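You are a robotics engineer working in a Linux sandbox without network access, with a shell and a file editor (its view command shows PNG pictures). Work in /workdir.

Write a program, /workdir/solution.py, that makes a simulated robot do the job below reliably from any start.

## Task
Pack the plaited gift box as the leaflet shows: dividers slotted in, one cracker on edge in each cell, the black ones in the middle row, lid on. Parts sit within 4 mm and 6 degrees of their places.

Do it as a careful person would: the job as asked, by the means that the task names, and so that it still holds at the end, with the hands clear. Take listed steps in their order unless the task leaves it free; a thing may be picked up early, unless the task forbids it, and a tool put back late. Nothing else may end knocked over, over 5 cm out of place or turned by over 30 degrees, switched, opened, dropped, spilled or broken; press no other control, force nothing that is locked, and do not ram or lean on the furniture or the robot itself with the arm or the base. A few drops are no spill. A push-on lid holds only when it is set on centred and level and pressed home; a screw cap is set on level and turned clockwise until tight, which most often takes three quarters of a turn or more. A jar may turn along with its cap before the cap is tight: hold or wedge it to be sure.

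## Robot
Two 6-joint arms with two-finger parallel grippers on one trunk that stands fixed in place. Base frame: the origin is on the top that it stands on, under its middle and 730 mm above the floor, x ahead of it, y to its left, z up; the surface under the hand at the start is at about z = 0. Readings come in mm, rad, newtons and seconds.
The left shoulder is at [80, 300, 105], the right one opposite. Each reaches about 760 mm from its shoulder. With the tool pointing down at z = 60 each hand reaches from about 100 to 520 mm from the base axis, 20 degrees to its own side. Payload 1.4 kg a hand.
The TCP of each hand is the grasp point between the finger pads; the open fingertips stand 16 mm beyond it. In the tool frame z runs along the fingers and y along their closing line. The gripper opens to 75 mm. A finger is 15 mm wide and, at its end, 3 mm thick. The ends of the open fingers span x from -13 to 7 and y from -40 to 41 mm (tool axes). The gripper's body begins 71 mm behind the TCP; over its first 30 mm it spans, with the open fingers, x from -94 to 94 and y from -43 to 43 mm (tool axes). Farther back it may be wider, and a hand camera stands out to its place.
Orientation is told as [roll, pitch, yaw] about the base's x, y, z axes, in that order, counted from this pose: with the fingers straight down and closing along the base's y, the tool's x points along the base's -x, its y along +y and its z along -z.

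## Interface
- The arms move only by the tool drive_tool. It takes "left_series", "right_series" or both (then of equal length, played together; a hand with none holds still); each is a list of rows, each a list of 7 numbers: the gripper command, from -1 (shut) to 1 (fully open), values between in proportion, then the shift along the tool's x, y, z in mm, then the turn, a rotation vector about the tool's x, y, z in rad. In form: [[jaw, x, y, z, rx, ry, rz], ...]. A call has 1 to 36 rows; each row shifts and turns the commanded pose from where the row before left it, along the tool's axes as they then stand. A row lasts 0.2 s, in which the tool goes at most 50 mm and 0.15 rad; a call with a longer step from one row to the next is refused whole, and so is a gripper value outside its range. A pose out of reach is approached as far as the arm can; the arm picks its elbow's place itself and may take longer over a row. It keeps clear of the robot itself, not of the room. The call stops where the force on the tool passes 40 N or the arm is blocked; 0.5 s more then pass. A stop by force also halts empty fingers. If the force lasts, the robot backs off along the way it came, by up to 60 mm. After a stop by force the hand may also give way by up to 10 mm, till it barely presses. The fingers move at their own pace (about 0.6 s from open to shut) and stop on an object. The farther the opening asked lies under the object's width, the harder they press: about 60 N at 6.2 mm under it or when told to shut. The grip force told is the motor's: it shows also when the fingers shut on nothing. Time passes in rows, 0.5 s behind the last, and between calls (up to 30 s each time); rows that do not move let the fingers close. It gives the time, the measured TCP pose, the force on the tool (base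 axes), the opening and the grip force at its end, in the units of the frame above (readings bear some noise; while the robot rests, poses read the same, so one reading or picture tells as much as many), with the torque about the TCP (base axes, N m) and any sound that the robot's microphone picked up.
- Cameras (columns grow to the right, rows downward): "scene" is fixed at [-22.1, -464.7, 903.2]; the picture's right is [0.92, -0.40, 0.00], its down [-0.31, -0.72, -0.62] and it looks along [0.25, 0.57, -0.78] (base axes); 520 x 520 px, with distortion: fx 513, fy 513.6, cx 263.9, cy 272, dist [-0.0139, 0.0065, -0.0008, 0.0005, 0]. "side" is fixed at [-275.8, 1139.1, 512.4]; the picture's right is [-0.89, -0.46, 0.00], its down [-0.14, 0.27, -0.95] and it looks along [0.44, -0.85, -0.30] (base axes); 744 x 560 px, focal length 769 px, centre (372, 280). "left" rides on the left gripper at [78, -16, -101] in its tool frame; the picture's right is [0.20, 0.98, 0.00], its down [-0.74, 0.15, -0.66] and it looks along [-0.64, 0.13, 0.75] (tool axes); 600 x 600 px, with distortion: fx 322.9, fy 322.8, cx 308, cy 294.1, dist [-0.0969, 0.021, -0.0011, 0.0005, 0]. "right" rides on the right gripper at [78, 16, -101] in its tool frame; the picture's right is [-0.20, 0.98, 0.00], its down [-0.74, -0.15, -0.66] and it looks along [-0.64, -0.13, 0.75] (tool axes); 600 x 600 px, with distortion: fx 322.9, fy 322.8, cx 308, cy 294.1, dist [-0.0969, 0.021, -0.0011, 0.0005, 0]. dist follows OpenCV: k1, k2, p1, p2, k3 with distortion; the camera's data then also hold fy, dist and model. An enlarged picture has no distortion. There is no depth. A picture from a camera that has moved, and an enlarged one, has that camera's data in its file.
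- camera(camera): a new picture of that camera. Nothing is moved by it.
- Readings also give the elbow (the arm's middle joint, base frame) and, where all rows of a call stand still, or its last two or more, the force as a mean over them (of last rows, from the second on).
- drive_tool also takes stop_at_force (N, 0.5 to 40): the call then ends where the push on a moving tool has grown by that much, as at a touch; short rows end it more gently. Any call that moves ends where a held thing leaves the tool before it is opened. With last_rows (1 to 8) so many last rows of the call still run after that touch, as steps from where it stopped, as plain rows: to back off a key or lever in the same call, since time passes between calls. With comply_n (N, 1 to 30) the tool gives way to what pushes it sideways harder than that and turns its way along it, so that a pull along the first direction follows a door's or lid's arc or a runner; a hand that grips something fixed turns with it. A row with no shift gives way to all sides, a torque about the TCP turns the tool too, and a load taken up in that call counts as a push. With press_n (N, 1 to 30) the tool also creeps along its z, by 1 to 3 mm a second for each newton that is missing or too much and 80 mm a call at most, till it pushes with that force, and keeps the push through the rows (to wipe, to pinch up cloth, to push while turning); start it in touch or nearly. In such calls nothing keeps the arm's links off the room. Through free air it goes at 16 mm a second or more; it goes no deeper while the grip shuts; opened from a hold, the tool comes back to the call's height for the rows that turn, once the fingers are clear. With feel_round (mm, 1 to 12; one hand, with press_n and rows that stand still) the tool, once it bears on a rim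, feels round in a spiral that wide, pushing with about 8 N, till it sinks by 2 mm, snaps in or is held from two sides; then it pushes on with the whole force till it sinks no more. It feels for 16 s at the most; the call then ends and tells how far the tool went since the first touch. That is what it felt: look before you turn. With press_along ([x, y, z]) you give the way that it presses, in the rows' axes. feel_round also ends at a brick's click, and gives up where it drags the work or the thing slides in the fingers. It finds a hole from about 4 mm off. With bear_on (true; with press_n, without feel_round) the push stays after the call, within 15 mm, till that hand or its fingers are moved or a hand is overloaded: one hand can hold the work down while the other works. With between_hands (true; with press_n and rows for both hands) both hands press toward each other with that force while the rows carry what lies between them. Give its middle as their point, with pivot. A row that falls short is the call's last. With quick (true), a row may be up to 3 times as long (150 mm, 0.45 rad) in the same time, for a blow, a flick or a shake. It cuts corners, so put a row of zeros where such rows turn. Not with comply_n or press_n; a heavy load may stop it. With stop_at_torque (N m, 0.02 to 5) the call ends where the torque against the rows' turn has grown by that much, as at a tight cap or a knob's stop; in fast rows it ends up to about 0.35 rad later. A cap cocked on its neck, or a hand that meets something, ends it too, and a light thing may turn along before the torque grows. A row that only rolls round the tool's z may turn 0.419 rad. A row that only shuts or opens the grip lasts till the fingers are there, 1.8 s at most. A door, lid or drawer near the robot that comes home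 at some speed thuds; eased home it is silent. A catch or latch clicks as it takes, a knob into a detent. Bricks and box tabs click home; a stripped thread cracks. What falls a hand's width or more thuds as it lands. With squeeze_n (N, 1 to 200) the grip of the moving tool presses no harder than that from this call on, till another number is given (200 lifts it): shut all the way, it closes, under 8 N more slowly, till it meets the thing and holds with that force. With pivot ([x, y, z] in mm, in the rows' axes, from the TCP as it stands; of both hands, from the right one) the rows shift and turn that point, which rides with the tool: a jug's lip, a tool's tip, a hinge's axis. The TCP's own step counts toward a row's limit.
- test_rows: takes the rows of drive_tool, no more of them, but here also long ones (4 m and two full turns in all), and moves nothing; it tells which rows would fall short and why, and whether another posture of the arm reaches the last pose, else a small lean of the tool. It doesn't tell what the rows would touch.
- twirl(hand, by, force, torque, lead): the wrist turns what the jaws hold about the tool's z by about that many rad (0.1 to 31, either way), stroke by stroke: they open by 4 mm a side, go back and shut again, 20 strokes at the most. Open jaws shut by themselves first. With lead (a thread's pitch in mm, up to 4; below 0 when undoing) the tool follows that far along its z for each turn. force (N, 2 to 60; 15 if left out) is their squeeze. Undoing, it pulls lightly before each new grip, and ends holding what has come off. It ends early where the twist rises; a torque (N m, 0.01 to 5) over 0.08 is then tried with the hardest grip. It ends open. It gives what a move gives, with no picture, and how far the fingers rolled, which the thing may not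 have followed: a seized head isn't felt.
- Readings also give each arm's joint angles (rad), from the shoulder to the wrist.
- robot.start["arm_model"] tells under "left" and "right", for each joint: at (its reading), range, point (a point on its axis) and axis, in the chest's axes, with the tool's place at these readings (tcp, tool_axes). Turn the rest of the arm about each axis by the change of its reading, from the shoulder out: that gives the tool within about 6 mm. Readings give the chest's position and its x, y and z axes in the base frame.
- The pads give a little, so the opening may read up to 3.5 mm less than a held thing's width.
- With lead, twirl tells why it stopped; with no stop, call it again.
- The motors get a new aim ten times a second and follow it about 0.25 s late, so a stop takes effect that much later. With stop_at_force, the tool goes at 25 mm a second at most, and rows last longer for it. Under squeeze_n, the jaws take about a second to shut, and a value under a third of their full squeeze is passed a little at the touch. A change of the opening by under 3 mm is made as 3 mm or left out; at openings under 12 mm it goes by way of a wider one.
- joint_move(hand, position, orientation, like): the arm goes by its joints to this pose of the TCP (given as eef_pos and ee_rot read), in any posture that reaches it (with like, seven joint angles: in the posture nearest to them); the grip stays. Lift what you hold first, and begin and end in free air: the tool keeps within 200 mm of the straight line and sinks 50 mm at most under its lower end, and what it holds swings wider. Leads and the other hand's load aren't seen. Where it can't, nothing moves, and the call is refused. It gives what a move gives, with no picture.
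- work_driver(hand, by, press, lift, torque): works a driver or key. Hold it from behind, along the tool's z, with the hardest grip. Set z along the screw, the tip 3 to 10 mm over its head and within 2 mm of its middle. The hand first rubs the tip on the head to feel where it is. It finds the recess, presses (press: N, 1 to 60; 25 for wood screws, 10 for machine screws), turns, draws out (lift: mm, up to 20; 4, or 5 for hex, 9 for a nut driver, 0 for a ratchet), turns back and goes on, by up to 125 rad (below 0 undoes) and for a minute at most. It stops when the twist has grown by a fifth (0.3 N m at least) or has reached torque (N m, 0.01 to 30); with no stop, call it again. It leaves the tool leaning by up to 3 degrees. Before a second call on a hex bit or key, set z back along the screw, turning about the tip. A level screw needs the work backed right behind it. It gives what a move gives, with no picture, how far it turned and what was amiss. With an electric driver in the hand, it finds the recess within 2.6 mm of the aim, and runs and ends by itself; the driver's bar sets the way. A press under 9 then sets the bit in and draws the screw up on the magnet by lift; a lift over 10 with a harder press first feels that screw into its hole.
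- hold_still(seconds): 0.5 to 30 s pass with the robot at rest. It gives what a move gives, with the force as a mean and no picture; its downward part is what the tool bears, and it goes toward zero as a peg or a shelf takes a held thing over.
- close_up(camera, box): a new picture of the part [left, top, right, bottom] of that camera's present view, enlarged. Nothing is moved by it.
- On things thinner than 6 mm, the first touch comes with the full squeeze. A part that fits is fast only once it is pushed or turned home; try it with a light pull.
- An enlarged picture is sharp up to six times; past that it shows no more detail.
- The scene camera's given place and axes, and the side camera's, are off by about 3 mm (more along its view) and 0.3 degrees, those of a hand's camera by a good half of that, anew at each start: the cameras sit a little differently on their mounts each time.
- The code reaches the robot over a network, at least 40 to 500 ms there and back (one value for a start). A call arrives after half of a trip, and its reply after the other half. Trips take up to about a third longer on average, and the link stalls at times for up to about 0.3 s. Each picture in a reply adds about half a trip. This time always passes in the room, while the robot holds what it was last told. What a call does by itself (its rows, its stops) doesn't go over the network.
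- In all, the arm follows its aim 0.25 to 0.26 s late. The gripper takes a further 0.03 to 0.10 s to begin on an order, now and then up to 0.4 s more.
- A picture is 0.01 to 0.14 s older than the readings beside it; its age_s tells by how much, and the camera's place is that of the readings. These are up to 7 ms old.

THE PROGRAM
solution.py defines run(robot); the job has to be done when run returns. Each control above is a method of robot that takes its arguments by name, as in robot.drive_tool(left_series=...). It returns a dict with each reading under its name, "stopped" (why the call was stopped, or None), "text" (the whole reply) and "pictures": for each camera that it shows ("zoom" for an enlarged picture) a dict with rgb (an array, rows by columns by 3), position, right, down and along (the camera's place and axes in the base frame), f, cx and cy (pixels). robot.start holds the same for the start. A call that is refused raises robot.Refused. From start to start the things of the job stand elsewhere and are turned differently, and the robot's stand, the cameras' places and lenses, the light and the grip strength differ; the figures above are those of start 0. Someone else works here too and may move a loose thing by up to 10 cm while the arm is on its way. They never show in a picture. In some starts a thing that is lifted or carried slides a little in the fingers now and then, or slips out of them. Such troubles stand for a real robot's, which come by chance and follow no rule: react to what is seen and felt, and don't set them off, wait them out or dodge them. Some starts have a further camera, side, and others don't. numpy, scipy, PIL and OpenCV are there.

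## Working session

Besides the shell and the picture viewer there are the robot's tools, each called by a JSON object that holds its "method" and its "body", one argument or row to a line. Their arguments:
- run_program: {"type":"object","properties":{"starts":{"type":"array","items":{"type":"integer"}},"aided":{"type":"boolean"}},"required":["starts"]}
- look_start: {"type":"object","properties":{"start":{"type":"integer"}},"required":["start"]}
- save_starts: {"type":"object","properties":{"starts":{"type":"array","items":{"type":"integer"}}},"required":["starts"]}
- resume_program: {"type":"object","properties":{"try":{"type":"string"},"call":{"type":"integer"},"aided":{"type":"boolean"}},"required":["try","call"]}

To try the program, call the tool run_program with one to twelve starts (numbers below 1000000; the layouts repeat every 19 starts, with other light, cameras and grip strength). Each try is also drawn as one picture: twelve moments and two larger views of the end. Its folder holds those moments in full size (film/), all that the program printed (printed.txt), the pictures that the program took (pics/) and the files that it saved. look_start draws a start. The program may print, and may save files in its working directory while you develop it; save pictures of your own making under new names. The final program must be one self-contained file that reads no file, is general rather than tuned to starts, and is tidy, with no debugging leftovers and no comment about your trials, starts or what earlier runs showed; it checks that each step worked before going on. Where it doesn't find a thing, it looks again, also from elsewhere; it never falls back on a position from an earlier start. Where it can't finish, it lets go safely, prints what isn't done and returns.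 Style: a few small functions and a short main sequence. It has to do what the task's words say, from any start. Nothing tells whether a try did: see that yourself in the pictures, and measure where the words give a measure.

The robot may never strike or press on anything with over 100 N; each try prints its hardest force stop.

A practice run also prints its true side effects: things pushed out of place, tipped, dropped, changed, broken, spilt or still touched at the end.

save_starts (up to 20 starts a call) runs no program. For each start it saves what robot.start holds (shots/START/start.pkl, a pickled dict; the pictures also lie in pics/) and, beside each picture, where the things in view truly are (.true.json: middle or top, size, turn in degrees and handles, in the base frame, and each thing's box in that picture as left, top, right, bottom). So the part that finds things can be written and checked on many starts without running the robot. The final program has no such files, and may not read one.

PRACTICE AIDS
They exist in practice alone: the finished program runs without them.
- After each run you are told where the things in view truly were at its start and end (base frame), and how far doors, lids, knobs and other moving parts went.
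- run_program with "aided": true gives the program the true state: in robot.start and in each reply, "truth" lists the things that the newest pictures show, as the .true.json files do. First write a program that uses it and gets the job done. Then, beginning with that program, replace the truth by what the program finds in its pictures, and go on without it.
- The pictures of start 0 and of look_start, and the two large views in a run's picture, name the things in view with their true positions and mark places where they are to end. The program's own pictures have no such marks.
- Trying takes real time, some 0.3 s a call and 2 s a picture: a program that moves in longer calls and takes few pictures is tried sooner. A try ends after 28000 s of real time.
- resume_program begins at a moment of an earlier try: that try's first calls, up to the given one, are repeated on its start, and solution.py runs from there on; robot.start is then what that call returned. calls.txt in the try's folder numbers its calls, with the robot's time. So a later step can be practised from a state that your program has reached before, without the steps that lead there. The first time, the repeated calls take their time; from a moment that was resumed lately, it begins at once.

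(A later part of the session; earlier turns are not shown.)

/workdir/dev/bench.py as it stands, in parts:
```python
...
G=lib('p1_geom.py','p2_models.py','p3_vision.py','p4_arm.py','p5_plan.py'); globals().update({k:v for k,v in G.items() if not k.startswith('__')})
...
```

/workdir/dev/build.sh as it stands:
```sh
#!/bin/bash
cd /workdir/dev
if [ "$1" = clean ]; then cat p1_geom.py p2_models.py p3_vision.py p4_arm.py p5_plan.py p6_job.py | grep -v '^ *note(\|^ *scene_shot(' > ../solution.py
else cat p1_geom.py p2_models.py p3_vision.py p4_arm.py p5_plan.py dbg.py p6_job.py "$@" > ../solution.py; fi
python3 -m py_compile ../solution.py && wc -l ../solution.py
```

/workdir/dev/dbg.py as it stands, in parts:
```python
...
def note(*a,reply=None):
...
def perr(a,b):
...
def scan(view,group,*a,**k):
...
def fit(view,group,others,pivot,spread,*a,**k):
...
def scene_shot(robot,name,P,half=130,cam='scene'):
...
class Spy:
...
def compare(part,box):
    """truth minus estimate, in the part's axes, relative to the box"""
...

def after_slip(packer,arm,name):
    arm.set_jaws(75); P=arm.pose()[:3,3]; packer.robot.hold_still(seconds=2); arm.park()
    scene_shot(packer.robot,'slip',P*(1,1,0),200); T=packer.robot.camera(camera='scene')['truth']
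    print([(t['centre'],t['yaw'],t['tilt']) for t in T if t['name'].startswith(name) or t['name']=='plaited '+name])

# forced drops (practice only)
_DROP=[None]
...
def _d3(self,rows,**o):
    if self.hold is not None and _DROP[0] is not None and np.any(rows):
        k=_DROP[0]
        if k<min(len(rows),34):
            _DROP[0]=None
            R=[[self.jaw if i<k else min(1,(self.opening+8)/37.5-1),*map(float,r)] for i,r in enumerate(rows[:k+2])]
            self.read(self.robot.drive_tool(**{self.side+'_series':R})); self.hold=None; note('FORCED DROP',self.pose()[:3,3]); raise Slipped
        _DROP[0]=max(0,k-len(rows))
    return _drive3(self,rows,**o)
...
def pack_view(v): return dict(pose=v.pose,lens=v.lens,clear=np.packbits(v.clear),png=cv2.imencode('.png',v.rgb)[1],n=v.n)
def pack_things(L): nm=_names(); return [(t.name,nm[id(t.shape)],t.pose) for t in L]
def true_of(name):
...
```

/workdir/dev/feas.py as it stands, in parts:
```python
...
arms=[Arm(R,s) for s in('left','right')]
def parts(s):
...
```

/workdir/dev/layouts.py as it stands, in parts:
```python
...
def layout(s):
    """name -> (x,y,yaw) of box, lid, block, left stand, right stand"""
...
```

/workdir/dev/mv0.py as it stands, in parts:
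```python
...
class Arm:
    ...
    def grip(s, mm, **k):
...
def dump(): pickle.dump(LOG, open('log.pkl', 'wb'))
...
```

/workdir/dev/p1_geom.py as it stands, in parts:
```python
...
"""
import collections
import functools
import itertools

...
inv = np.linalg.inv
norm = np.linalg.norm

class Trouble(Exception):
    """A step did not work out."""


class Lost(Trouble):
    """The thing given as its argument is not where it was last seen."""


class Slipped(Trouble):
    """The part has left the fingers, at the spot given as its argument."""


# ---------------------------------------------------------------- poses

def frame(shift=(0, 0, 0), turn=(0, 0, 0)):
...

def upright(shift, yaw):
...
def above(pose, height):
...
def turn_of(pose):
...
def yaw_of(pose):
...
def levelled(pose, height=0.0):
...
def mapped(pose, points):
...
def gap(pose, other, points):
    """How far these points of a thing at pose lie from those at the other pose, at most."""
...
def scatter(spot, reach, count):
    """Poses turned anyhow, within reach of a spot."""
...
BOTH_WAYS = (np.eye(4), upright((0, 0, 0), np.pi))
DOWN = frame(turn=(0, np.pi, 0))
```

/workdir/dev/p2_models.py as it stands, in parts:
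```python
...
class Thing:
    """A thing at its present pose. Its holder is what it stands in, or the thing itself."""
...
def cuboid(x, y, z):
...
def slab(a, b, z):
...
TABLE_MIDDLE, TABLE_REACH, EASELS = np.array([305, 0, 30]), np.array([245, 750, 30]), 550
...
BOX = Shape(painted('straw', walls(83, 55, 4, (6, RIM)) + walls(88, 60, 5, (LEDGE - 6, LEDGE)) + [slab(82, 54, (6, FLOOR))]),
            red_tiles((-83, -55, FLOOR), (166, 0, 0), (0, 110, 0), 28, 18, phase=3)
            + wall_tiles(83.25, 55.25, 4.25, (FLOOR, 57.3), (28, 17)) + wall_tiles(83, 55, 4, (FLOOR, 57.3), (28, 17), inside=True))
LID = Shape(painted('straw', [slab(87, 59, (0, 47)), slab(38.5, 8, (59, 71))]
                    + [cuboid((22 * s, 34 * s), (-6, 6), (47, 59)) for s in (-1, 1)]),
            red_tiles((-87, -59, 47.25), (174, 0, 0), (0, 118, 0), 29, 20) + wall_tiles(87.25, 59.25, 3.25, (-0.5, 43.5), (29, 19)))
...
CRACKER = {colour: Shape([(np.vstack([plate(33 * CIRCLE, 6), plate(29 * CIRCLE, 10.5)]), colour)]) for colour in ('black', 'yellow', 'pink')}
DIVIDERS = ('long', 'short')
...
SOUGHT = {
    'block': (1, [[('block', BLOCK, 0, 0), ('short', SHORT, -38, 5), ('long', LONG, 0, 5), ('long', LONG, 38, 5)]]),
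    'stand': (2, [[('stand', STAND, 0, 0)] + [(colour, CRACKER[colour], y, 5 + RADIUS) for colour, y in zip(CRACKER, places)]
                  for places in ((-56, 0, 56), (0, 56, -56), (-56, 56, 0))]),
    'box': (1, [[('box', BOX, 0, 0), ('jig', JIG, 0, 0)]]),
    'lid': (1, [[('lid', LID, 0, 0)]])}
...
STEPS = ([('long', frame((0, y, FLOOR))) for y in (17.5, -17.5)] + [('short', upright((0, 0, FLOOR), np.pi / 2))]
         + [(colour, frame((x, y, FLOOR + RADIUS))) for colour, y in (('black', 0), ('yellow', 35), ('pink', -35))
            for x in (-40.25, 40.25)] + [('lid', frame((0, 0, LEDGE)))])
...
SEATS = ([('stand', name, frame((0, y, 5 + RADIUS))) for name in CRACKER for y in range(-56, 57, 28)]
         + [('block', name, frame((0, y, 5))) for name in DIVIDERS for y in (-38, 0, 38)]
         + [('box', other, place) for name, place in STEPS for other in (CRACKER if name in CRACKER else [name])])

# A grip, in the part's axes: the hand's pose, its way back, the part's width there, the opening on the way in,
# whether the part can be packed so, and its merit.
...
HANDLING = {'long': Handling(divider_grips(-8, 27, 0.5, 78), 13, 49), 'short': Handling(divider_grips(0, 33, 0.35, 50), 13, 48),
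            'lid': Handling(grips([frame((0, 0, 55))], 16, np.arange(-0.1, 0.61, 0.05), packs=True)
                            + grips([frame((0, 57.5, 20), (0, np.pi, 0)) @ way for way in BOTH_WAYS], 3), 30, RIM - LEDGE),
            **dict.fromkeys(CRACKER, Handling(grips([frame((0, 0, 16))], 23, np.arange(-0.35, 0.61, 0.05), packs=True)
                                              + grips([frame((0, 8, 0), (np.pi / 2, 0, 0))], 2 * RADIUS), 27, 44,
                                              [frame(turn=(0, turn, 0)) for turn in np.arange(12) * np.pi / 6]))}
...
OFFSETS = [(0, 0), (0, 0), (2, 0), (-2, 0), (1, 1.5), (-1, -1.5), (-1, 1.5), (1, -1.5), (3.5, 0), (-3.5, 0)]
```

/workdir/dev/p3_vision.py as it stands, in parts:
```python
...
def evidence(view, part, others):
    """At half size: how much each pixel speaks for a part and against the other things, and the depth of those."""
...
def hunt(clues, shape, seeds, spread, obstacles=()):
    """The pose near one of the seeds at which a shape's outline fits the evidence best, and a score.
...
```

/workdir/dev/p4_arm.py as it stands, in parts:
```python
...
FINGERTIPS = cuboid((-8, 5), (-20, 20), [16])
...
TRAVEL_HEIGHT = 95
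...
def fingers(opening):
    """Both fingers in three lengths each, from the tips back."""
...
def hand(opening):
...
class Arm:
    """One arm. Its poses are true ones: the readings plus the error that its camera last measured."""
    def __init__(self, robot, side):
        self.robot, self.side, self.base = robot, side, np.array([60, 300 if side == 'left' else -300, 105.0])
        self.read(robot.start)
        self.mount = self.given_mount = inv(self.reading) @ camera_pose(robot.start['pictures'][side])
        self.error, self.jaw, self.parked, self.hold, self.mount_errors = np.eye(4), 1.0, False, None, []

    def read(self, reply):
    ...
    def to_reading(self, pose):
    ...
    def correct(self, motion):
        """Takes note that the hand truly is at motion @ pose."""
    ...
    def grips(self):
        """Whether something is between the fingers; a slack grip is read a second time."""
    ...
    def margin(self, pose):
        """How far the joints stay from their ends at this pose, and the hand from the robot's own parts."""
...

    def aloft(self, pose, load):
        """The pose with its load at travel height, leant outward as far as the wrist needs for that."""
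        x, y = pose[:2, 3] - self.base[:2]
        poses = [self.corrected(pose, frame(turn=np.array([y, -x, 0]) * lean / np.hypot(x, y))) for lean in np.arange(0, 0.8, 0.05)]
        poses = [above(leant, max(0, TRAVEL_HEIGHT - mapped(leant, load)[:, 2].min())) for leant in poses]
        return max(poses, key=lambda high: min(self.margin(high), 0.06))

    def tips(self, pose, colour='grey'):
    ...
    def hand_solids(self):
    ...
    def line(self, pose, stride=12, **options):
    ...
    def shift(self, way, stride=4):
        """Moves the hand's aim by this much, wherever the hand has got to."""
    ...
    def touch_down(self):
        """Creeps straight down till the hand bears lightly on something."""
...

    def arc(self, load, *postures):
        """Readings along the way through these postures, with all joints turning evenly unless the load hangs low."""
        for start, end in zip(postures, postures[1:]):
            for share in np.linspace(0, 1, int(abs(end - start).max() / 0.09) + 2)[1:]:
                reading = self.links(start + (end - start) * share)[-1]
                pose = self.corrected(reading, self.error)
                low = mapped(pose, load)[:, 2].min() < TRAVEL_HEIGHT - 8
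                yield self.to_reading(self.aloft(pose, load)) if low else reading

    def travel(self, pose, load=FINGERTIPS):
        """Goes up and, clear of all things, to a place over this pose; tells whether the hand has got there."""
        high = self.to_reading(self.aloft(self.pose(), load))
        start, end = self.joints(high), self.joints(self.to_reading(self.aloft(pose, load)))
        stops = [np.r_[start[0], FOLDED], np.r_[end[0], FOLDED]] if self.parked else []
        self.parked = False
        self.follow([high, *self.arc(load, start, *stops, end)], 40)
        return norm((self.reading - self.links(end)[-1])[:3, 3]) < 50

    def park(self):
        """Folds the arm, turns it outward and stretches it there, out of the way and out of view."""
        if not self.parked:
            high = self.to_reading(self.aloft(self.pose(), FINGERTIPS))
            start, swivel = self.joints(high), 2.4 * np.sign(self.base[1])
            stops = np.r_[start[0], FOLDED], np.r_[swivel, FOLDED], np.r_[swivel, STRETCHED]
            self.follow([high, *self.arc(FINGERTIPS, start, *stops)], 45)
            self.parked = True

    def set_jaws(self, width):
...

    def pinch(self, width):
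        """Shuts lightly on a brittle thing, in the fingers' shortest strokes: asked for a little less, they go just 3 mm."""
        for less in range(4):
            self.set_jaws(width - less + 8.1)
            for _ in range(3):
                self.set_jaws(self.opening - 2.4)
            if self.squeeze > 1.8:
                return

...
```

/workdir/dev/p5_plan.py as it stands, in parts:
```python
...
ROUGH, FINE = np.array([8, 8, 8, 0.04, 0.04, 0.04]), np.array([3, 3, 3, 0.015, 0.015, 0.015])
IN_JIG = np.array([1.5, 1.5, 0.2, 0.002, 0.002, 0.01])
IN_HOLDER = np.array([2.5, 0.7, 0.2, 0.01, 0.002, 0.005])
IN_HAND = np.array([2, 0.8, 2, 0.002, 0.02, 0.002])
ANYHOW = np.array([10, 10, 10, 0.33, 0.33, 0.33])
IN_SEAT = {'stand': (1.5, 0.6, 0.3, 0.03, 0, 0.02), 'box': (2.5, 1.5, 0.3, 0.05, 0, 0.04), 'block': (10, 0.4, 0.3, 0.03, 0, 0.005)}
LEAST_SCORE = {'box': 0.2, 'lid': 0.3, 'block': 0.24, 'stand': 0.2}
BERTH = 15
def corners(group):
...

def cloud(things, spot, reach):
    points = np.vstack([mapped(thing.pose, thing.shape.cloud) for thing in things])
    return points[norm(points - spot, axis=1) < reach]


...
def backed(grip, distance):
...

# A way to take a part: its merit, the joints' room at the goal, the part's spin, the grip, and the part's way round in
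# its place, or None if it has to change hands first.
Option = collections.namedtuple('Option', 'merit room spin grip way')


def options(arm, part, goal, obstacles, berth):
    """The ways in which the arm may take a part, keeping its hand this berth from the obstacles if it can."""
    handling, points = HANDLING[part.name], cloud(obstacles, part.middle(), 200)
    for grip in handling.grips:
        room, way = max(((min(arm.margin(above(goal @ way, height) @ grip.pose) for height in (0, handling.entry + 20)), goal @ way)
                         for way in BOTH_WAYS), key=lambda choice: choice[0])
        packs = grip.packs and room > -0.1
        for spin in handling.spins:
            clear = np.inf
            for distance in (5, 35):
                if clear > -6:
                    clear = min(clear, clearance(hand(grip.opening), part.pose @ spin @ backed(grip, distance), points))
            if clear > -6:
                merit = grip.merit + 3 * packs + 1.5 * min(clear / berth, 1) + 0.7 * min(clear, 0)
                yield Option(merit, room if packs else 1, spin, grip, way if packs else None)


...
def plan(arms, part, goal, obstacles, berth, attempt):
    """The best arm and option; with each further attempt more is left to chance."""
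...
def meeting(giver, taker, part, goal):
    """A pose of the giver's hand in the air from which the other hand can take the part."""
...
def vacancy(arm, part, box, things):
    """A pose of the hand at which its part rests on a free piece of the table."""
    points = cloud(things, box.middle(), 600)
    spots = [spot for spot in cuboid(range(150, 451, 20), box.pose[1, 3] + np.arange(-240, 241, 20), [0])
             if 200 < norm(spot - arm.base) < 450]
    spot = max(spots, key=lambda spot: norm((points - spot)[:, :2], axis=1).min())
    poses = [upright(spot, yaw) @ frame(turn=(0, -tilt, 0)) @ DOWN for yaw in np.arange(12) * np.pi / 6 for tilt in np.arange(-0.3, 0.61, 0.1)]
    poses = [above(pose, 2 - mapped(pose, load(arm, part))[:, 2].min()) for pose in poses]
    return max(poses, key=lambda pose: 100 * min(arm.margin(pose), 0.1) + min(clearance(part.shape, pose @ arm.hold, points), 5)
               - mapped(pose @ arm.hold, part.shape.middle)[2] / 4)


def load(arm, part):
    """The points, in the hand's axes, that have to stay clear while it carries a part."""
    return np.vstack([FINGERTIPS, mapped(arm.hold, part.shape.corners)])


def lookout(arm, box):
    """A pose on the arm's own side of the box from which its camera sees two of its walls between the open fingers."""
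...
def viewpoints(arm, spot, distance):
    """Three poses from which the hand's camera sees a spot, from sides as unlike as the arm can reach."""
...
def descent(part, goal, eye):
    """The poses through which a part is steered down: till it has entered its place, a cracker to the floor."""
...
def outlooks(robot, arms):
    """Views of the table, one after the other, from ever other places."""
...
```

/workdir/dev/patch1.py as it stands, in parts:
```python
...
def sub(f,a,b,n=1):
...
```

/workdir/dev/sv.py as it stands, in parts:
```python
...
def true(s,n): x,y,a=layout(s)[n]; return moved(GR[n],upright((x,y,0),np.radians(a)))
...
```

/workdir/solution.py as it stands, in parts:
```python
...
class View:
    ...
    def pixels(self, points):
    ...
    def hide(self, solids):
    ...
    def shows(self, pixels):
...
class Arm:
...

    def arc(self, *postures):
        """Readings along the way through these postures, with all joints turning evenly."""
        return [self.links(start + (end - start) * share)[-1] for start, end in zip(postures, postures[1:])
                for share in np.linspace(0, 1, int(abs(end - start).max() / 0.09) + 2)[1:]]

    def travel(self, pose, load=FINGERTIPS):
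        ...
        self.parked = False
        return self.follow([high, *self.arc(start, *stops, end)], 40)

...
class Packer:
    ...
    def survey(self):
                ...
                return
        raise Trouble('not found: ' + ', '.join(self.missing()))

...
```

```bash
cd /workdir/dev; cat > /tmp/p.py <<'EOF'
from patch1 import sub
f='p4_arm.py'
sub(f,"self.error, self.jaw, self.parked, self.hold, self.mount_errors = np.eye(4), 1.0, False, None, []",
      "self.error, self.jaw, self.parked, self.mount_errors = np.eye(4), 1.0, False, []\n        self.part = self.hold = None")
sub(f,'''    def aloft(self, pose, load):
        """The pose with its load at travel height, leant outward as far as the wrist needs for that."""
        x, y = pose[:2, 3] - self.base[:2]''','''    def lowest(self, pose):
        """How far the fingertips and what they hold are over the table with the hand at this pose."""
        load = FINGERTIPS if self.hold is None else np.vstack([FINGERTIPS, mapped(self.hold, self.part.shape.corners)])
        return mapped(pose, load)[:, 2].min()

    def aloft(self, pose):
        """The pose with its load at travel height, leant outward as far as the wrist needs for that."""
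        x, y = pose[:2, 3] - self.base[:2]''')
sub(f,"TRAVEL_HEIGHT - mapped(leant, load)[:, 2].min()","TRAVEL_HEIGHT - self.lowest(leant)")
sub(f,"def arc(self, load, *postures)","def arc(self, *postures)")
sub(f,'''                low = mapped(pose, load)[:, 2].min() < TRAVEL_HEIGHT - 8
                yield self.to_reading(self.aloft(pose, load)) if low else reading''','''                yield self.to_reading(self.aloft(pose)) if self.lowest(pose) < TRAVEL_HEIGHT - 8 else reading''')
sub(f,"def travel(self, pose, load=FINGERTIPS)","def travel(self, pose)")
sub(f,"self.aloft(self.pose(), load)","self.aloft(self.pose())")
sub(f,"self.aloft(pose, load)","self.aloft(pose)")
sub(f,"self.arc(load, start","self.arc(start")
sub(f,"self.aloft(self.pose(), FINGERTIPS)","self.aloft(self.pose())")
sub(f,"self.arc(FINGERTIPS, start","self.arc(start")
sub(f,'''    def pinch(self, width):''','''    def let_go(self, width):
        self.hold = None
        self.set_jaws(width)

    def pinch(self, width):''')
f='p5_plan.py'
sub(f,'''# A way to take a part: its merit, the joints' room at the goal, the part's spin, the grip, and the part's way round in
# its place, or None if it has to change hands first.
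Option = collections.namedtuple('Option', 'merit room spin grip way')
''','''def way_round(arm, part, goal, grasp):
    """The better of a part's two ways round in its place, with the hand at this pose on it, and the joints' room then."""
    heights = (0, HANDLING[part.name].entry + 20)
    return max(((goal @ way, min(arm.margin(above(goal @ way, height) @ grasp) for height in heights)) for way in BOTH_WAYS),
               key=lambda choice: choice[1])


# A way to take a part: its merit, the joints' room at the goal, the part's spin, the grip, and whether the part can be
# packed so or has to change hands first.
Option = collections.namedtuple('Option', 'merit room spin grip packs')
''')
sub(f,'''        room, way = max(((min(arm.margin(above(goal @ way, height) @ grip.pose) for height in (0, handling.entry + 20)), goal @ way)
                         for way in BOTH_WAYS), key=lambda choice: choice[0])
''','''        room = way_round(arm, part, goal, grip.pose)[1]
''')
sub(f,"grip, way if packs else None)","grip, packs)")
sub(f,'''def load(arm, part):
    """The points, in the hand's axes, that have to stay clear while it carries a part."""
    return np.vstack([FINGERTIPS, mapped(arm.hold, part.shape.corners)])


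''','')
sub(f,"2 - mapped(pose, load(arm, part))[:, 2].min()","-arm.lowest(pose)")
sub(f,"LEAST_SCORE = {'box': 0.2, 'lid': 0.3, 'block': 0.24, 'stand': 0.2}","LEAST_SCORE = {'box': 0.2, 'lid': 0.3, 'block': 0.24, 'stand': 0.2, 'fingers': 0.12}")
sub(f,"ANYHOW = np.array([10, 10, 10, 0.33, 0.33, 0.33])\n","""IN_PLACE = np.array([2, 2, 2, 0.03, 0.01, 0.02])
ON_TABLE = np.array([5, 5, 0.3, 0.002, 0.002, 0.1])
ANYHOW = np.array([5, 5, 5, 0.1, 0.1, 0.1])
""")
sub(f,'''def cloud(things''','''def sliding(pose, shift, turn):
    """The ways in which a thing at this pose can slide and turn on the table, as rows in its own axes."""
    return np.kron(np.eye(2), pose[:3, :3]) * np.c_[[shift, shift, 0, 0, 0, turn]]


def cloud(things''')
f='p2_models.py'
sub(f,'''# A grip, in the part's axes''','''# How a part comes to rest on the table.
RESTS = {'lid': np.eye(4), **dict.fromkeys(DIVIDERS, frame((0, 0, 1.5), (np.pi / 2, 0, 0))),
         **dict.fromkeys(CRACKER, frame((0, 0, 10.5), (np.pi / 2, 0, 0)))}

# A grip, in the part's axes''')
f='dbg.py'
sub(f,"note('FORCED DROP',self.pose()[:3,3]); raise Slipped","note('FORCED DROP',self.pose()[:3,3]); raise Slipped(self.pose()[:3,3])")
EOF
PYTHONPATH=. python3 /tmp/p.py
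cat > p6_job.py <<'EOF'
class Finder:
    """Knows where the things are, and keeps that up to date by looking."""

    def __init__(self, robot):
        self.robot, self.arms = robot, [Arm(robot, 'left'), Arm(robot, 'right')]
        self.things, self.box = [], None

    def other(self, arm):
        return self.arms[arm is self.arms[0]]

    def family(self, holder):
        return [holder] + [thing for thing in self.things if thing.holder is holder is not thing]

    def rest(self, group):
        return [thing for thing in self.things if thing not in group]

    def missing(self):
        return [name for name, (count, _) in SOUGHT.items() for _ in range(count - sum(t.name == name for t in self.things))]

    def survey(self):
        """Finds the block, the stands, the box and the lid."""
        for view in outlooks(self.robot, self.arms):
            centres = [centre for centre in cuboid((210, 410), range(-700, 701, 200), [0])
                       if view.shows(view.pixels(centre + slab(60, 60, [0]))).any()]
            for name in dict.fromkeys(self.missing()):
                view.hide([corners(self.family(thing)) for thing in self.things if thing.holder is thing])
                groups = [[Thing(*part[:2], frame((0, *part[2:]))) for part in parts] for parts in SOUGHT[name][1]]
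                for score, group in sorted((place for group in groups for place in scan(view, group, centres)), key=lambda place: -place[0]):
                    if score > 0.32 and name in self.missing() and all(norm((group[0].pose - t.pose)[:2, 3]) > 70 for t in self.things):
                        for thing in group:
                            thing.holder = group[0]
                        self.things += group
            if not self.missing():
                self.box = next(thing for thing in self.things if thing.name == 'box')
                return
        raise Trouble('not found: ' + ', '.join(self.missing()))

    def seek(self, holder):
        """Finds a holder that has been moved on the table; tells whether it could."""
        group = self.family(holder)
        for view in outlooks(self.robot, self.arms):
            score, found = max(scan(view, group, holder.pose[:3, 3] + slab(70, 70, [0]), self.rest(group)), key=lambda place: place[0])
            if score > 0.32:
                for thing, there in zip(group, found):
                    thing.pose = there.pose
                return True
        return False

    def look(self, arm, points=None):
        """A view from a hand, with the other hand masked but for fingertips that hold something."""
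        view, other = arm.look(points), self.other(arm)
        view.hide(other.hand_solids()[0 if other.hold is None else 8:])
        return view

    def register(self, arm, view, group, spread, least=0.15):
        """Learns from where a group shows in the view where the hand truly is; tells whether it shows."""
        motion, score = fit(view, group, self.rest(group), frame(view.pose[:3, 3]), spread, tries=5 if spread is ROUGH else 2)
        if score > least:
            arm.correct(inv(motion))
            view.pose = inv(motion) @ view.pose
        return score > least

    def sight(self, arm, holder, spread=FINE):
        """A view of a holder and its parts, from which the hand learns where it truly is."""
        group = self.family(holder)
        view = self.look(arm, None if spread is ROUGH else corners(group))
        if not self.register(arm, view, group, spread, LEAST_SCORE[holder.name] * (1 if spread is ROUGH else 0.7)):
            raise Lost(holder)
        return view

    def match(self, view, part, pivot, spread):
        """The pose of a divider or the lid at which its edges fit the view best, and the score of that."""
        motion, score = fit(view, [part], self.rest([part]), pivot, spread)
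        return motion @ part.pose, score

    def home(self, arm, part, spread=FINE):
        """A view from which the hand learns where it is to a part: by the part's holder, or by the loose part itself."""
        if part.holder.name in LEAST_SCORE:
            return self.sight(arm, part.holder, spread)
        view, others = self.look(arm), self.rest([part])
        self.register(arm, view, others, spread)
        if part.name in CRACKER:
            pose, score = hunt([evidence(view, part, others)], part.shape, [part.pose], sliding(part.pose, spread[0], 0))
        else:
            pose, score = self.match(view, part, frame(part.middle()), ON_TABLE * spread[0] / 5)
        note('HOME', round(score, 2), perr(pose, part.pose))
        if score < 0.1:
            raise Lost(part)
        part.pose = pose
        return view

    def inspect(self, arm, part, spot, distance):
        """Views of a spot from three sides; where something known stands near a part, they are enlarged round both."""
        self.other(arm).park()
        others, views = self.rest([part]), []
        near = [thing for thing in others if thing.holder and len(cloud(self.family(thing.holder)[:1], part.middle(), 70))]
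        for pose in viewpoints(arm, spot, distance):
            arm.travel(pose)
            arm.set_jaws(75)
            views.append(self.look(arm))
            self.register(arm, views[-1], others, ROUGH)
            if near:
                views[-1] = self.look(arm, corners([*near, part]))
                self.register(arm, views[-1], near, FINE)
        return views

    def seats(self, part):
        """The free places in which a holder would keep the part upright, with their holders."""
        seats = [(holder.pose @ place, holder) for kind, name, place in SEATS if name == part.name
                 for holder in self.things if holder.name == kind]
        return [(seat, holder) for seat, holder in seats
                if all(norm(mapped(seat, part.shape.middle) - thing.middle()) > 12 for thing in self.rest([part]) if thing.name in HANDLING)]

    def identify(self, part, views, spot, reach):
        """Takes a part to be where the views show it best within reach of a spot: in a seat, flat on the table or anyhow.

        Tells whether they show it at all.
        """
        shape, others, close = part.shape, self.rest([part]), np.max(reach) < 50
        clues = [evidence(view, part, others) for view in views]
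        obstacles = cloud(others, spot, np.ptp(shape.corners) / 2 + 35) if close else ()
        seeds = scatter(spot, reach, 5000 if close else 30000) @ frame(-shape.middle)
        flat = [levelled(seed) @ RESTS[part.name] for seed in seeds[::3]]
        kinds = [(seeds, np.diag([10, 10, 10, 0.33, 0.33, 0.33]), obstacles, part, 0), (flat, sliding(flat[0], 10, 0.3), obstacles, part, 0.05)]
        kinds += [([seat], np.diag(IN_SEAT[holder.name]), (), holder, 0.08) for seat, holder in self.seats(part)
                  if (abs(mapped(seat, shape.middle) - spot) < reach + 20).all()]
        finds = [(*hunt(clues, shape, *kind), holder, bonus) for *kind, holder, bonus in kinds]
        part.pose, score, part.holder, bonus = max(finds, key=lambda find: find[1] + find[3])
        note(found(part, finds, clues, self))
        return score + bonus > 0.15

    def sharpen(self, part, views):
        """Fits a loose divider's or lid's edges to the views, either way up."""
        middle, finds = frame(part.shape.middle), []
        spread = ON_TABLE if abs(part.pose[2, :3]).max() > 0.9999 else ANYHOW
        for part.pose in (part.pose, part.pose @ middle @ frame(turn=(np.pi, 0, 0)) @ inv(middle)):
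            scores = []
            for view, share in zip(views * 2, np.geomspace(1.5, 0.3, 6)):
                part.pose, score = self.match(view, part, frame(part.middle()), spread * share)
                scores.append(score)
            finds.append((part.pose, sum(scores[3:])))
        part.pose = max(finds, key=lambda find: find[1])[0]
        note('SHARP', [round(find[1], 2) for find in finds], part.middle(), part.pose[2, :3], compare(part, self.box))

    def examine(self, arm, part):
        """Looks closely at a part, and learns how it lies and in what; tells whether it is there."""
        views = self.inspect(arm, part, part.middle(), 130)
        if not self.identify(part, views, part.middle(), 25):
            return False
        if part.holder is part and part.name not in CRACKER:
            self.sharpen(part, views)
        return True

    def nearer(self, spot):
        return min(self.arms, key=lambda arm: norm(spot - arm.base) + 60 * arm.parked)

    def searches(self, part, spot):
        """Views, with the middle and the reach of what to search in them: round a spot, then all over the table."""
        yield self.inspect(self.nearer(spot), part, spot, 200), spot, np.array([220, 220, 40])
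        for view in outlooks(self.robot, self.arms):
            yield [view], TABLE_MIDDLE, TABLE_REACH

    def locate(self, part, spot):
        """Finds a part that has got away near this spot."""
        part.pose, part.holder = NOWHERE, part
        for search in self.searches(part, np.r_[spot[:2], 30]):
            if self.identify(part, *search) and self.examine(self.nearer(part.middle()), part):
                return
            part.pose, part.holder = NOWHERE, part
        raise Gone('it is not to be found')


class Packer(Finder):
    """Moves the parts."""

    def __init__(self, robot):
        super().__init__(robot)
        self.packed, self.packs = [], False

    def carrier(self):
        return next((arm for arm in self.arms if arm.hold is not None), None)

    def approach(self, arm, part, grip, start):
        """Homes in on a part from this far back, till it lies between the open fingers."""
        if not arm.travel(part.pose @ backed(grip, start)):
            raise Trouble('the hand does not get near')
        arm.set_jaws(grip.opening)
        self.home(arm, part, ROUGH)
        on_table = arm.lowest(part.pose @ grip.pose) < 2
        for distance in (70, 50, 34, 27, 21, 13, 6, 0)[2 * (start < 70):7 if on_table else 8]:
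            aim = part.pose @ backed(grip, distance)
            arm.line(aim)
            view = self.home(arm, part)
            if distance < 21 and norm((arm.pose() - aim)[:3, 3]) > 8:
                raise Trouble('the hand is held up')
            if distance == 21 and part.name in DIVIDERS and part.holder is not part:
                pose, score = self.match(view, part, part.pose, IN_HOLDER)
                part.pose = pose if score > 0.35 else part.pose
        for _ in range(3):
            aside = (inv(arm.pose()) @ part.pose @ backed(grip, distance))[1, 3]
            if abs(aside) < 0.9:
                break
            arm.shift(arm.pose()[:3, 1] * aside)
            self.home(arm, part)
        if on_table:
            arm.touch_down()
            arm.correct(frame((0, 0, -arm.lowest(arm.pose()))))

    def grasp(self, arm, part, grip):
        """Shuts the fingers on a part, lightly if it is brittle or taken by its edges."""
        off = (inv(arm.pose()) @ part.pose @ grip.pose)[:3, 3]
        note('GRIP', perr(arm.pose(), part.pose @ grip.pose), 'mount', (arm.given_mount - arm.mount)[:3, 3], len(arm.mount_errors))
        if abs(off[1]) > 2.5 or norm(off) > 7.5:
            raise Trouble('the hand does not get there')
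        if part.name in CRACKER or grip.width > 40:
            arm.pinch(grip.width)
        else:
            arm.set_jaws(0)
        if not arm.grips():
            raise Trouble('the fingers shut on nothing')
        off = inv(arm.pose()) @ part.pose @ grip.pose
        arm.part, arm.hold = part, frame(off[:3, 3] * (1, 0, 1), turn_of(off) * (0, 1, 0)) @ inv(grip.pose)

    def pick(self, part, arm, option):
        """Takes a part from where it lies, or from the other hand."""
        giver, part.pose = self.carrier(), part.pose @ option.spin
        note('==', part.name, arm.side, option.packs, option.grip.pose[:3, 2], option.grip.opening, part.pose[:3, 3], part.pose[:3, :3] @ option.grip.back)
        if not giver:
            self.other(arm).park()
        try:
            self.approach(arm, part, option.grip, 90 if giver else 34)
            self.grasp(arm, part, option.grip)
        except Trouble:
            arm.set_jaws(option.grip.opening)
            arm.shift(part.pose[:3, :3] @ option.grip.back * 40, stride=8)
            raise
        part.holder, self.packs = None, option.packs
        if giver:
            giver.let_go(giver.opening + 14)
            giver.shift(giver.pose()[:3, 2] * -70, stride=10)
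            giver.park()
        else:
            arm.shift((0, 0, 35), stride=8)

    def fetch(self, part, goal, attempt):
        """Gets a part into a hand that can pack it, by way of the other hand if need be."""
        if not self.carrier():
            self.pick(part, *plan(self.arms, part, goal, self.rest([part]), 4, attempt))
        for _ in range(2):
            if self.packs:
                break
            giver = self.carrier()
            giver.travel(meeting(giver, self.other(giver), part, goal))
            part.pose, part.holder = giver.pose() @ giver.hold, giver.tips(giver.pose())
            obstacles = [Thing('hand', hand(round(giver.opening)), giver.pose()), *self.rest([part])]
            self.pick(part, *plan([self.other(giver)], part, goal, obstacles, BERTH, attempt))
        if not self.packs:
            raise Trouble('no hand can bring it to its place')

    def watch(self, eye, arm, part, spread=FINE):
        """Looks at the box and at the part in the hand."""
        part.pose = arm.pose() @ arm.hold
        if eye is arm:
            view = self.sight(arm, self.box, spread)
        else:
            view = eye.look(corners([self.box, part]))
            view.hide(arm.hand_solids())
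            view.pose = inv(fit(view, [self.box], self.rest([self.box]), self.box.pose, IN_JIG)[0]) @ view.pose
            arm.correct(fit(view, [part], self.rest([part]), arm.pose(), spread, tries=5 if spread is ROUGH else 2)[0])
        part.pose = arm.pose() @ arm.hold
        note('OPEN', compare(part, self.box))
        if part.name in DIVIDERS:
            pose, score = self.match(view, part, part.pose @ frame(inv(arm.hold)[:3, 3]), IN_HAND)
            if score > 0.25:
                if gap(pose, part.pose, part.shape.corners) > 4:
                    arm.hold = inv(arm.pose()) @ pose
                part.pose = pose

    def lower(self, eye, arm, part, goal, offset):
        """Lowers the part step by step, keeping it lined up; tells whether it has got home."""
        entry = HANDLING[part.name].entry
        for aim in descent(part, goal, eye):
            height = aim[2, 3] - goal[2, 3]
            aim = aim @ frame((*offset, 0)) if height > entry - 15 else aim
            arm.line(aim @ inv(part.pose) @ arm.pose(), stride=5)
            self.watch(eye, arm, part)
            note('ERR', round(height), perr(part.pose, aim), compare(part, self.box))
            if 3 < height < entry and part.pose[2, 3] - aim[2, 3] > (3 if height > entry - 5 else 5):
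                return False
        if part.name in CRACKER:
            return norm((part.pose - goal)[:2, 3]) < 1.5
        for height in np.linspace(height, -2, round(height / 8) + 2)[1:]:
            arm.shift((0, 0, min(0, height + goal[2, 3] - part.pose[2, 3])))
            self.watch(eye, arm, part)
            note('ERR', round(height), perr(part.pose, goal), compare(part, self.box))
            if part.pose[2, 3] - goal[2, 3] > max(height, 0) + 6:
                return False
        return True

    def place(self, arm, part, goal):
        """Carries a part over its place, lines it up, lowers it home, lets go and looks how it sits."""
        handling, eye, goal = HANDLING[part.name], arm, way_round(arm, part, goal, inv(arm.hold))[0]
        if part.name == 'lid':
            eye = self.other(arm)
            eye.travel(lookout(eye, self.box))
            eye.set_jaws(75)
            for spread in (ROUGH, FINE):
                self.sight(eye, self.box, spread)
        arm.travel(goal @ inv(arm.hold))
        self.watch(eye, arm, part, ROUGH)
        for offset in OFFSETS:
            if self.lower(eye, arm, part, goal, offset):
                break
            note('AGAIN')
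            arm.shift((0, 0, goal[2, 3] + handling.entry + 30 - part.pose[2, 3]), stride=6)
            self.watch(eye, arm, part)
        else:
            raise Trouble('it does not go in')
        arm.let_go(handling.release)
        arm.shift((0, 0, 30), stride=6)
        self.check(eye, part, goal)

    def check(self, eye, part, goal):
        """Learns how a part sits that has been let go in its place: by its edges if they tell, else from three sides."""
        part.pose, part.holder = goal, self.box
        if part.name not in CRACKER:
            pose, score = self.match(self.sight(eye, self.box), part, goal, IN_PLACE)
            note('AFTER', round(score, 2), perr(pose, goal), compare(Thing(part.name, part.shape, pose), self.box))
            if score > 0.15 and norm((pose - goal)[:3, 3]) < 3.2:
                return
        if not self.examine(eye, part):
            raise Lost(part)

    def sits(self, part, goal):
        off = norm(part.middle() - mapped(goal, part.shape.middle))
        return part.holder is self.box and off < 3.2 and abs(part.pose[:3, 1] @ goal[:3, 1]) > np.cos(0.17)

    def set_down(self, arm):
        """Lays what a hand holds on a free piece of the table."""
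        part, others = arm.part, self.rest([arm.part])
        pose = vacancy(arm, part, self.box, others)
        self.other(arm).park()
        arm.travel(pose)
        part.pose = arm.pose() @ arm.hold
        self.register(arm, self.look(arm), others, ROUGH)
        arm.line(above(pose, 15))
        arm.touch_down()
        part.pose, part.holder = arm.pose() @ arm.hold, part
        arm.let_go(arm.opening + 14)
        arm.shift((0, 0, 40), stride=8)

    def recover(self, part, trouble):
        """Learns anew where things are after something has gone wrong."""
        lost = trouble.args[0] if isinstance(trouble, Lost) else None
        if lost and lost.name in SOUGHT and lost.pose[2, 2] > 0.9999 and lost.pose[2, 3] < 3 and self.seek(lost):
            return
        if self.carrier():
            self.set_down(self.carrier())
        self.locate(part, trouble.args[0] if isinstance(trouble, Slipped) else part.middle())

    def pack(self, name, place):
        """Brings the nearest part of this name to its place, trying anew while it does not sit there."""
        part, trouble = min((thing for thing in self.things if thing.name == name and thing not in self.packed),
                            key=lambda thing: norm(thing.pose[:2, 3] - (self.box.pose @ place)[:2, 3])), None
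        for attempt in range(8):
            try:
                if trouble:
                    self.recover(part, trouble)
                trouble, goal = None, self.box.pose @ place
                if name in CRACKER or not self.sits(part, goal):
                    self.fetch(part, goal, attempt)
                    self.place(self.carrier(), part, goal)
                if self.sits(part, goal):
                    return self.packed.append(part)
                note(tell(name, 'off', perr(part.pose, goal)[:3], part.holder.name))
            except Trouble as error:
                note(tell(name, error))
                trouble = error
        raise Gone(str(trouble or 'it does not sit in its place'))

    def finish(self):
        """Lays down what is still held and takes both arms out of the way."""
        with contextlib.suppress(Slipped):
            if self.carrier():
                self.set_down(self.carrier())
        for arm in self.arms:
            arm.park()


def run(robot):
    note((robot := Spy(robot)) and '')
    packer = Packer(robot)
    try:
        packer.survey()
        note([(t.name, t.pose[:2, 3], round(np.degrees(yaw_of(t.pose)))) for t in packer.things])
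        for name, place in STEPS:
            packer.pack(name, place)
    except (Gone, robot.Refused) as reason:
        print(f'Stopped: {reason}. Not packed:', ', '.join(name for name, _ in STEPS[len(packer.packed):]))
    packer.finish()
    scene_shot(robot, 'end', packer.box.pose[:3, 3] + (0, 0, 40))
EOF
cat > /tmp/p.py <<'EOF'
from patch1 import sub
f='p6_job.py'
sub(f,"raise Trouble('not found: '","raise Hopeless('not found: '")
sub(f,"Gone","Hopeless",0)
f='p1_geom.py'
sub(f,"import collections\n","import collections\nimport contextlib\n")
sub(f,'''class Trouble(Exception):
    """A step did not work out."""
''','''class Hopeless(Exception):
    """The job cannot be finished."""


class Trouble(Exception):
    """A step did not work out, but may do so at another attempt."""
''')
sub(f,'''last seen."""
''','''last seen."""

    def __str__(self):
        return f'the {self.args[0].name} is not where it was'
''')
sub(f,'''at the spot given as its argument."""
''','''at the spot given as its argument."""

    def __str__(self):
        return 'it slips out of the fingers'
''')
sub(f,"DOWN = frame(turn=(0, np.pi, 0))","DOWN, NOWHERE = frame(turn=(0, np.pi, 0)), frame((0, 0, 5000))")
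EOF
PYTHONPATH=. python3 /tmp/p.py
python3 - <<'EOF'
s=open('/workdir/dev/dbg.py').read()
i=s.index('def after_slip'); j=s.index('# forced drops')
s=s[:i]+'''def tell(*a):
    t=' '.join(str(x) if not isinstance(x,Slipped) else 'slip@%d,%d,%d'%tuple(x.args[0]) for x in a); print(t,end='; '); return 'TROUBLE '+t
def found(part,finds,clues,F):
    for v,c in clues:
        im=v.rgb[:,:,::-1].copy(); c=cv2.resize(c[...,0],im.shape[1::-1]); im[c>0]=im[c>0]//2+np.uint8((120,60,0))
        cv2.polylines(im,[cv2.convexHull(v.pixels(part.corners()).clip(-9e3,9e3).astype(np.int32))],True,(0,255,0),1); cv2.imwrite('h%03d.jpg'%v.n,im,[1,85])
    _pk.dump(dict(name=part.name,views=[pack_view(v) for v,_ in clues],others=pack_things(F.rest([part])),part=pack_things([part])[0],truth=true_of(part.name),seen=list(_SEEN),box=F.box.pose,finds=[(p,s,h.name,b) for p,s,h,b in finds]),open('finds.pkl','ab'))
    return 'FOUND %s h%s in %s at %s z-row %s %s | '%(part.name,[v.n for v,_ in clues],part.holder.name,part.middle()-F.box.pose[:3,3],(part.pose[2,:3]*100).round(),compare(part,F.box))+' '.join('%s%.2f'%(h.name[:2],s) for _,s,h,_ in finds)

'''+s[j:]
open('/workdir/dev/dbg.py','w').write(s)
EOF
cat feas.py; cat layouts.py | head -30; ./build.sh; python3 -m pyflakes ../solution.py 2>/dev/null | head
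```

```text
from bench import *
import json,glob
from layouts import layout
G['note']=lambda *a,**k:None
class R: start=pickle.load(open('/workdir/shots/0/start.pkl','rb'))
arms=[Arm(R,s) for s in('left','right')]
def parts(s):
    T={}
    for f in glob.glob(f'/workdir/shots/{s}/pics/*.true.json'):
        for t in json.load(open(f))['things']: T[(t['name'],tuple(t['centre']))]=t
    out=[]
    for t in T.values():
        n=t['name'].split()[0] if 'plaited' not in t['name'] else t['name'].split()[-1]; x,y,_=t['centre']; yaw=np.radians(t['yaw'])
        if n in CRACKER: out.append(Thing(n,CRACKER[n],upright((x,y,38.5),yaw+np.pi/2)))
        if n in('long','short'): out.append(Thing(n,G[n.upper()],upright((x,y,5),yaw)))
        if n=='lid': out.append(Thing(n,LID,upright((x,y,0),yaw)))
    b=layout(s)['box']; return Thing('box',BOX,upright((*b[:2],0),-np.pi/2)),out
if __name__=='__main__':
  for s in range(19):
    box,T=parts(s); o=[]
    for name,place in STEPS:
        g=box.pose@place; c=[t for t in T if t.name==name]
        if not c: o.append('   ?    '); continue
        part=min(c,key=lambda t:norm(t.pose[:2,3]-g[:2,3])); T.remove(part)
        try: arm,grip,way=plan(arms,part,g)
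        except Trouble: o.append('  XXX   '); continue
        room=min(arm.margin(p@grip) for p in (part.pose,above(part.pose,33),way,above(way,HANDLING[name].entry+20)))
        o.append('%s%s%3d/%2d'%(name[0],arm.side[0].upper(),room*100,round(np.arcsin((inv(grip))[2,0])*100)))
    eye=[a for a in arms if a is not arm][0]
    m=[max(eye.margin(upright(box.pose[:3,3],turn-np.sign(eye.base[1])*np.pi/2)@frame((-220,0,h),(0,-t,0))@DOWN) for h in (130,160) for t in (.4,.7)) for turn in (-.75,-.6,-.45,-.3,0,.3,.45,.6,.75)]
    print('%2d'%s,*o,(np.array(m)*100).astype(int))
import json,glob,re,numpy as np
BY={0:70,1:-30,8:-30,10:-30,11:-30,16:-30,18:-30,4:20,14:20,17:20,6:-380,15:-380}
def layout(s):
    """name -> (x,y,yaw) of box, lid, block, left stand, right stand"""
    s%=19; T={}
    for f in glob.glob(f'/workdir/shots/{s}/pics/*.true.json'):
        for t in json.load(open(f))['things']: T[(t['name'],tuple(t['centre']))]=t
    T=list(T.values()); g=lambda n:sorted([(*t['centre'][:2],t['yaw']) for t in T if t['name']==n])
    by=BY.get(s,-80)
    return dict(box=(240 if s in(16,18) else 290,by,-90),lid=g('plaited lid')[0],block=g('long cream divider')[0],
                standL=[c for c in g('yellow fried cracker') if c[1]>by][0],standR=[c for c in g('black fried cracker') if c[1]<by][0])
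if __name__=='__main__':
    for s in range(19): print(s,layout(s))
1444 ../solution.py
```

```bash
cd /workdir/dev; cat > feas.py <<'EOF'
from bench import *
import json,glob
from layouts import layout
class R: start=pickle.load(open('/workdir/shots/0/start.pkl','rb'))
arms=[Arm(R,s) for s in('left','right')]
def parts(s):
    T={}
    for f in glob.glob(f'/workdir/shots/{s}/pics/*.true.json'):
        for t in json.load(open(f))['things']: T[(t['name'],tuple(t['centre']))]=t
    out=[]
    for t in T.values():
        n=t['name'].split()[0] if 'plaited' not in t['name'] else t['name'].split()[-1]; x,y,_=t['centre']; yaw=np.radians(t['yaw'])
        if n in CRACKER: out.append(Thing(n,CRACKER[n],upright((x,y,38.5),yaw+np.pi/2)))
        if n in('long','short'): out.append(Thing(n,G[n.upper()],upright((x,y,5),yaw)))
        if n=='lid': out.append(Thing(n,LID,upright((x,y,0),yaw)))
    b=layout(s)['box']; return Thing('box',BOX,upright((*b[:2],0),-np.pi/2)),out
if __name__=='__main__':
  for s in eval(sys.argv[1]):
    box,T=parts(s); o=[]; t0=time.time()
    for name,place in STEPS:
        g=box.pose@place; c=[t for t in T if t.name==name]
        if not c: o.append('   ?    '); continue
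        part=min(c,key=lambda t:norm(t.pose[:2,3]-g[:2,3])); T.remove(part)
        try: arm,op=plan(arms,part,g,T+[box],4,0)
        except Trouble: o.append('  XXX   '); continue
        grip=op.grip.pose; room=min(op.room,*(arm.margin(part.pose@op.spin@backed(op.grip,d)) for d in(0,33)))
        o.append('%s%s%3d/%2d%s'%(name[0],arm.side[0].upper(),room*100,round(np.arcsin((inv(grip))[2,0])*100),('' if op.packs else '!')+('' if op.spin[0,0]>.99 else 's')+('' if op.grip.opening-op.grip.width>15 else 'n')))
    print('%2d'%s,*o,'%.0fs'%(time.time()-t0))
EOF
PYTHONPATH=.:$PYTHONPATH python3 feas.py "range(0,10)" > /tmp/a.txt & PYTHONPATH=.:$PYTHONPATH python3 feas.py "range(10,19)" > /tmp/b.txt; wait; cat /tmp/a.txt /tmp/b.txt
```

```text
 0 lL 27/-20 lL 18/-20 sL 31/-20 bL  4/20s bR 18/20 yL 13/25s yR 18/25 pL 14/20 pL 17/-45 lR 19/-30 6s
 1 lL 24/20 lL 18/20 sL 17/20 bL 23/20 bR 26/20 yL 18/20 yR 23/20 pL 27/20 pR 26/20 lR 15/-30 6s
 2 lL 22/30 lL 17/40 sR 20/-30 bL 16/20 bR 19/20 yL 16/25 yR 24/20 pL 21/20 pR 14/30s lR 19/-20 7s
 3 lL 17/25 lL 13/50 sL 17/35 bL 16/-20 bR 13/ 5 yR 21/20 yR 24/20 pL 21/20 pR  7/15s lR 20/-20 6s
 4 lL 30/20 lL 25/20 sL 26/20 bL  2/10s bR 24/20 yL 16/30s yR 19/20 pL 23/20 pR 16/10 lR 15/-20 6s
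 5 lL 20/25 lL 15/45 sL 17/35 bL 16/20 bR 14/ 5 yL 16/25 yR 24/20 pL 21/20 pR  7/15s lR 21/20 7s
 6 lR 26/-20 lR 25/-20 sR 34/-20 bR 16/20 bR 23/20 yR 17/20 yR 22/20 pR 14/20 pR 23/20 lR 17/25 5s
 7 lL 20/25 lL 19/20 sL 17/35 bL 16/20 bR 26/20 yL 16/25 yR 24/20 pL 21/20 pR 21/20 lR 15/20 6s
 8 lL 22/20 lL 14/40 sL 17/20 bL 12/10 bR 26/20 yL 18/20 yR 23/20 pL 27/20 pR 24/20 lR 19/-20 7s
 9 lL 20/25 lL 17/25 sL 17/35 bL 15/-30 bR 19/20 yR 21/20 yR 24/20 pL 21/20 pR 16/30s lR 21/-20 6s
10 lL 24/20 lL 20/25 sL 17/20 bL 21/-20 bR 26/20 yL 18/20 yR 23/20 pL 27/20 pR 22/20 lR 21/-20 6s
11 lL 24/20 lL 14/20 sL 17/20 bL 22/-20 bR 26/20 yL 18/20 yR 23/20 pL 27/20 pR 23/20 lR 15/-30 6s
12 lL 20/25 lL 21/35 sL 17/35 bL 16/20 bR 16/30s yL 16/25 yR 24/20 pL 21/20 pR  3/15s lR 23/-20 7s
13 lL 20/25 lL 17/35 sR 27/-35 bL 16/20 bR 15/10 yL 16/25 yR 24/20 pL 21/20 pR 11/20s lR 21/-20 6s
14 lL 30/20 lL 19/20 sL 26/20 bL  2/10s bR 19/20 yL 16/30s yR 19/20 pL 22/20 pR 15/30s lR 15/20 6s
15 lR 26/-20 lR 16/-20 sR 34/-20 bR 16/20 bR 23/20 yR 17/20 yR 22/20 pR 14/20 pR 23/20 lR 14/-20 7s
16 lL 31/20 lL 33/20 sL 21/20 bL  6/15s bR 17/10 yL 15/30s yR 28/20 pL 30/20 pR 10/20s lR 25/-20 6s
17 lL 25/20 lL 15/20 sL 26/20 bL  4/15s bR 24/20 yL 15/30s yR 19/20 pL 29/20 pR 22/20 lR 15/-20 6s
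18 lL 31/20 lL 27/20 sL 21/20 bL 25/20 bR 22/20 yL 25/20 yR 28/20 pL 30/20 pR 16/30s lR 25/-20 7s
```

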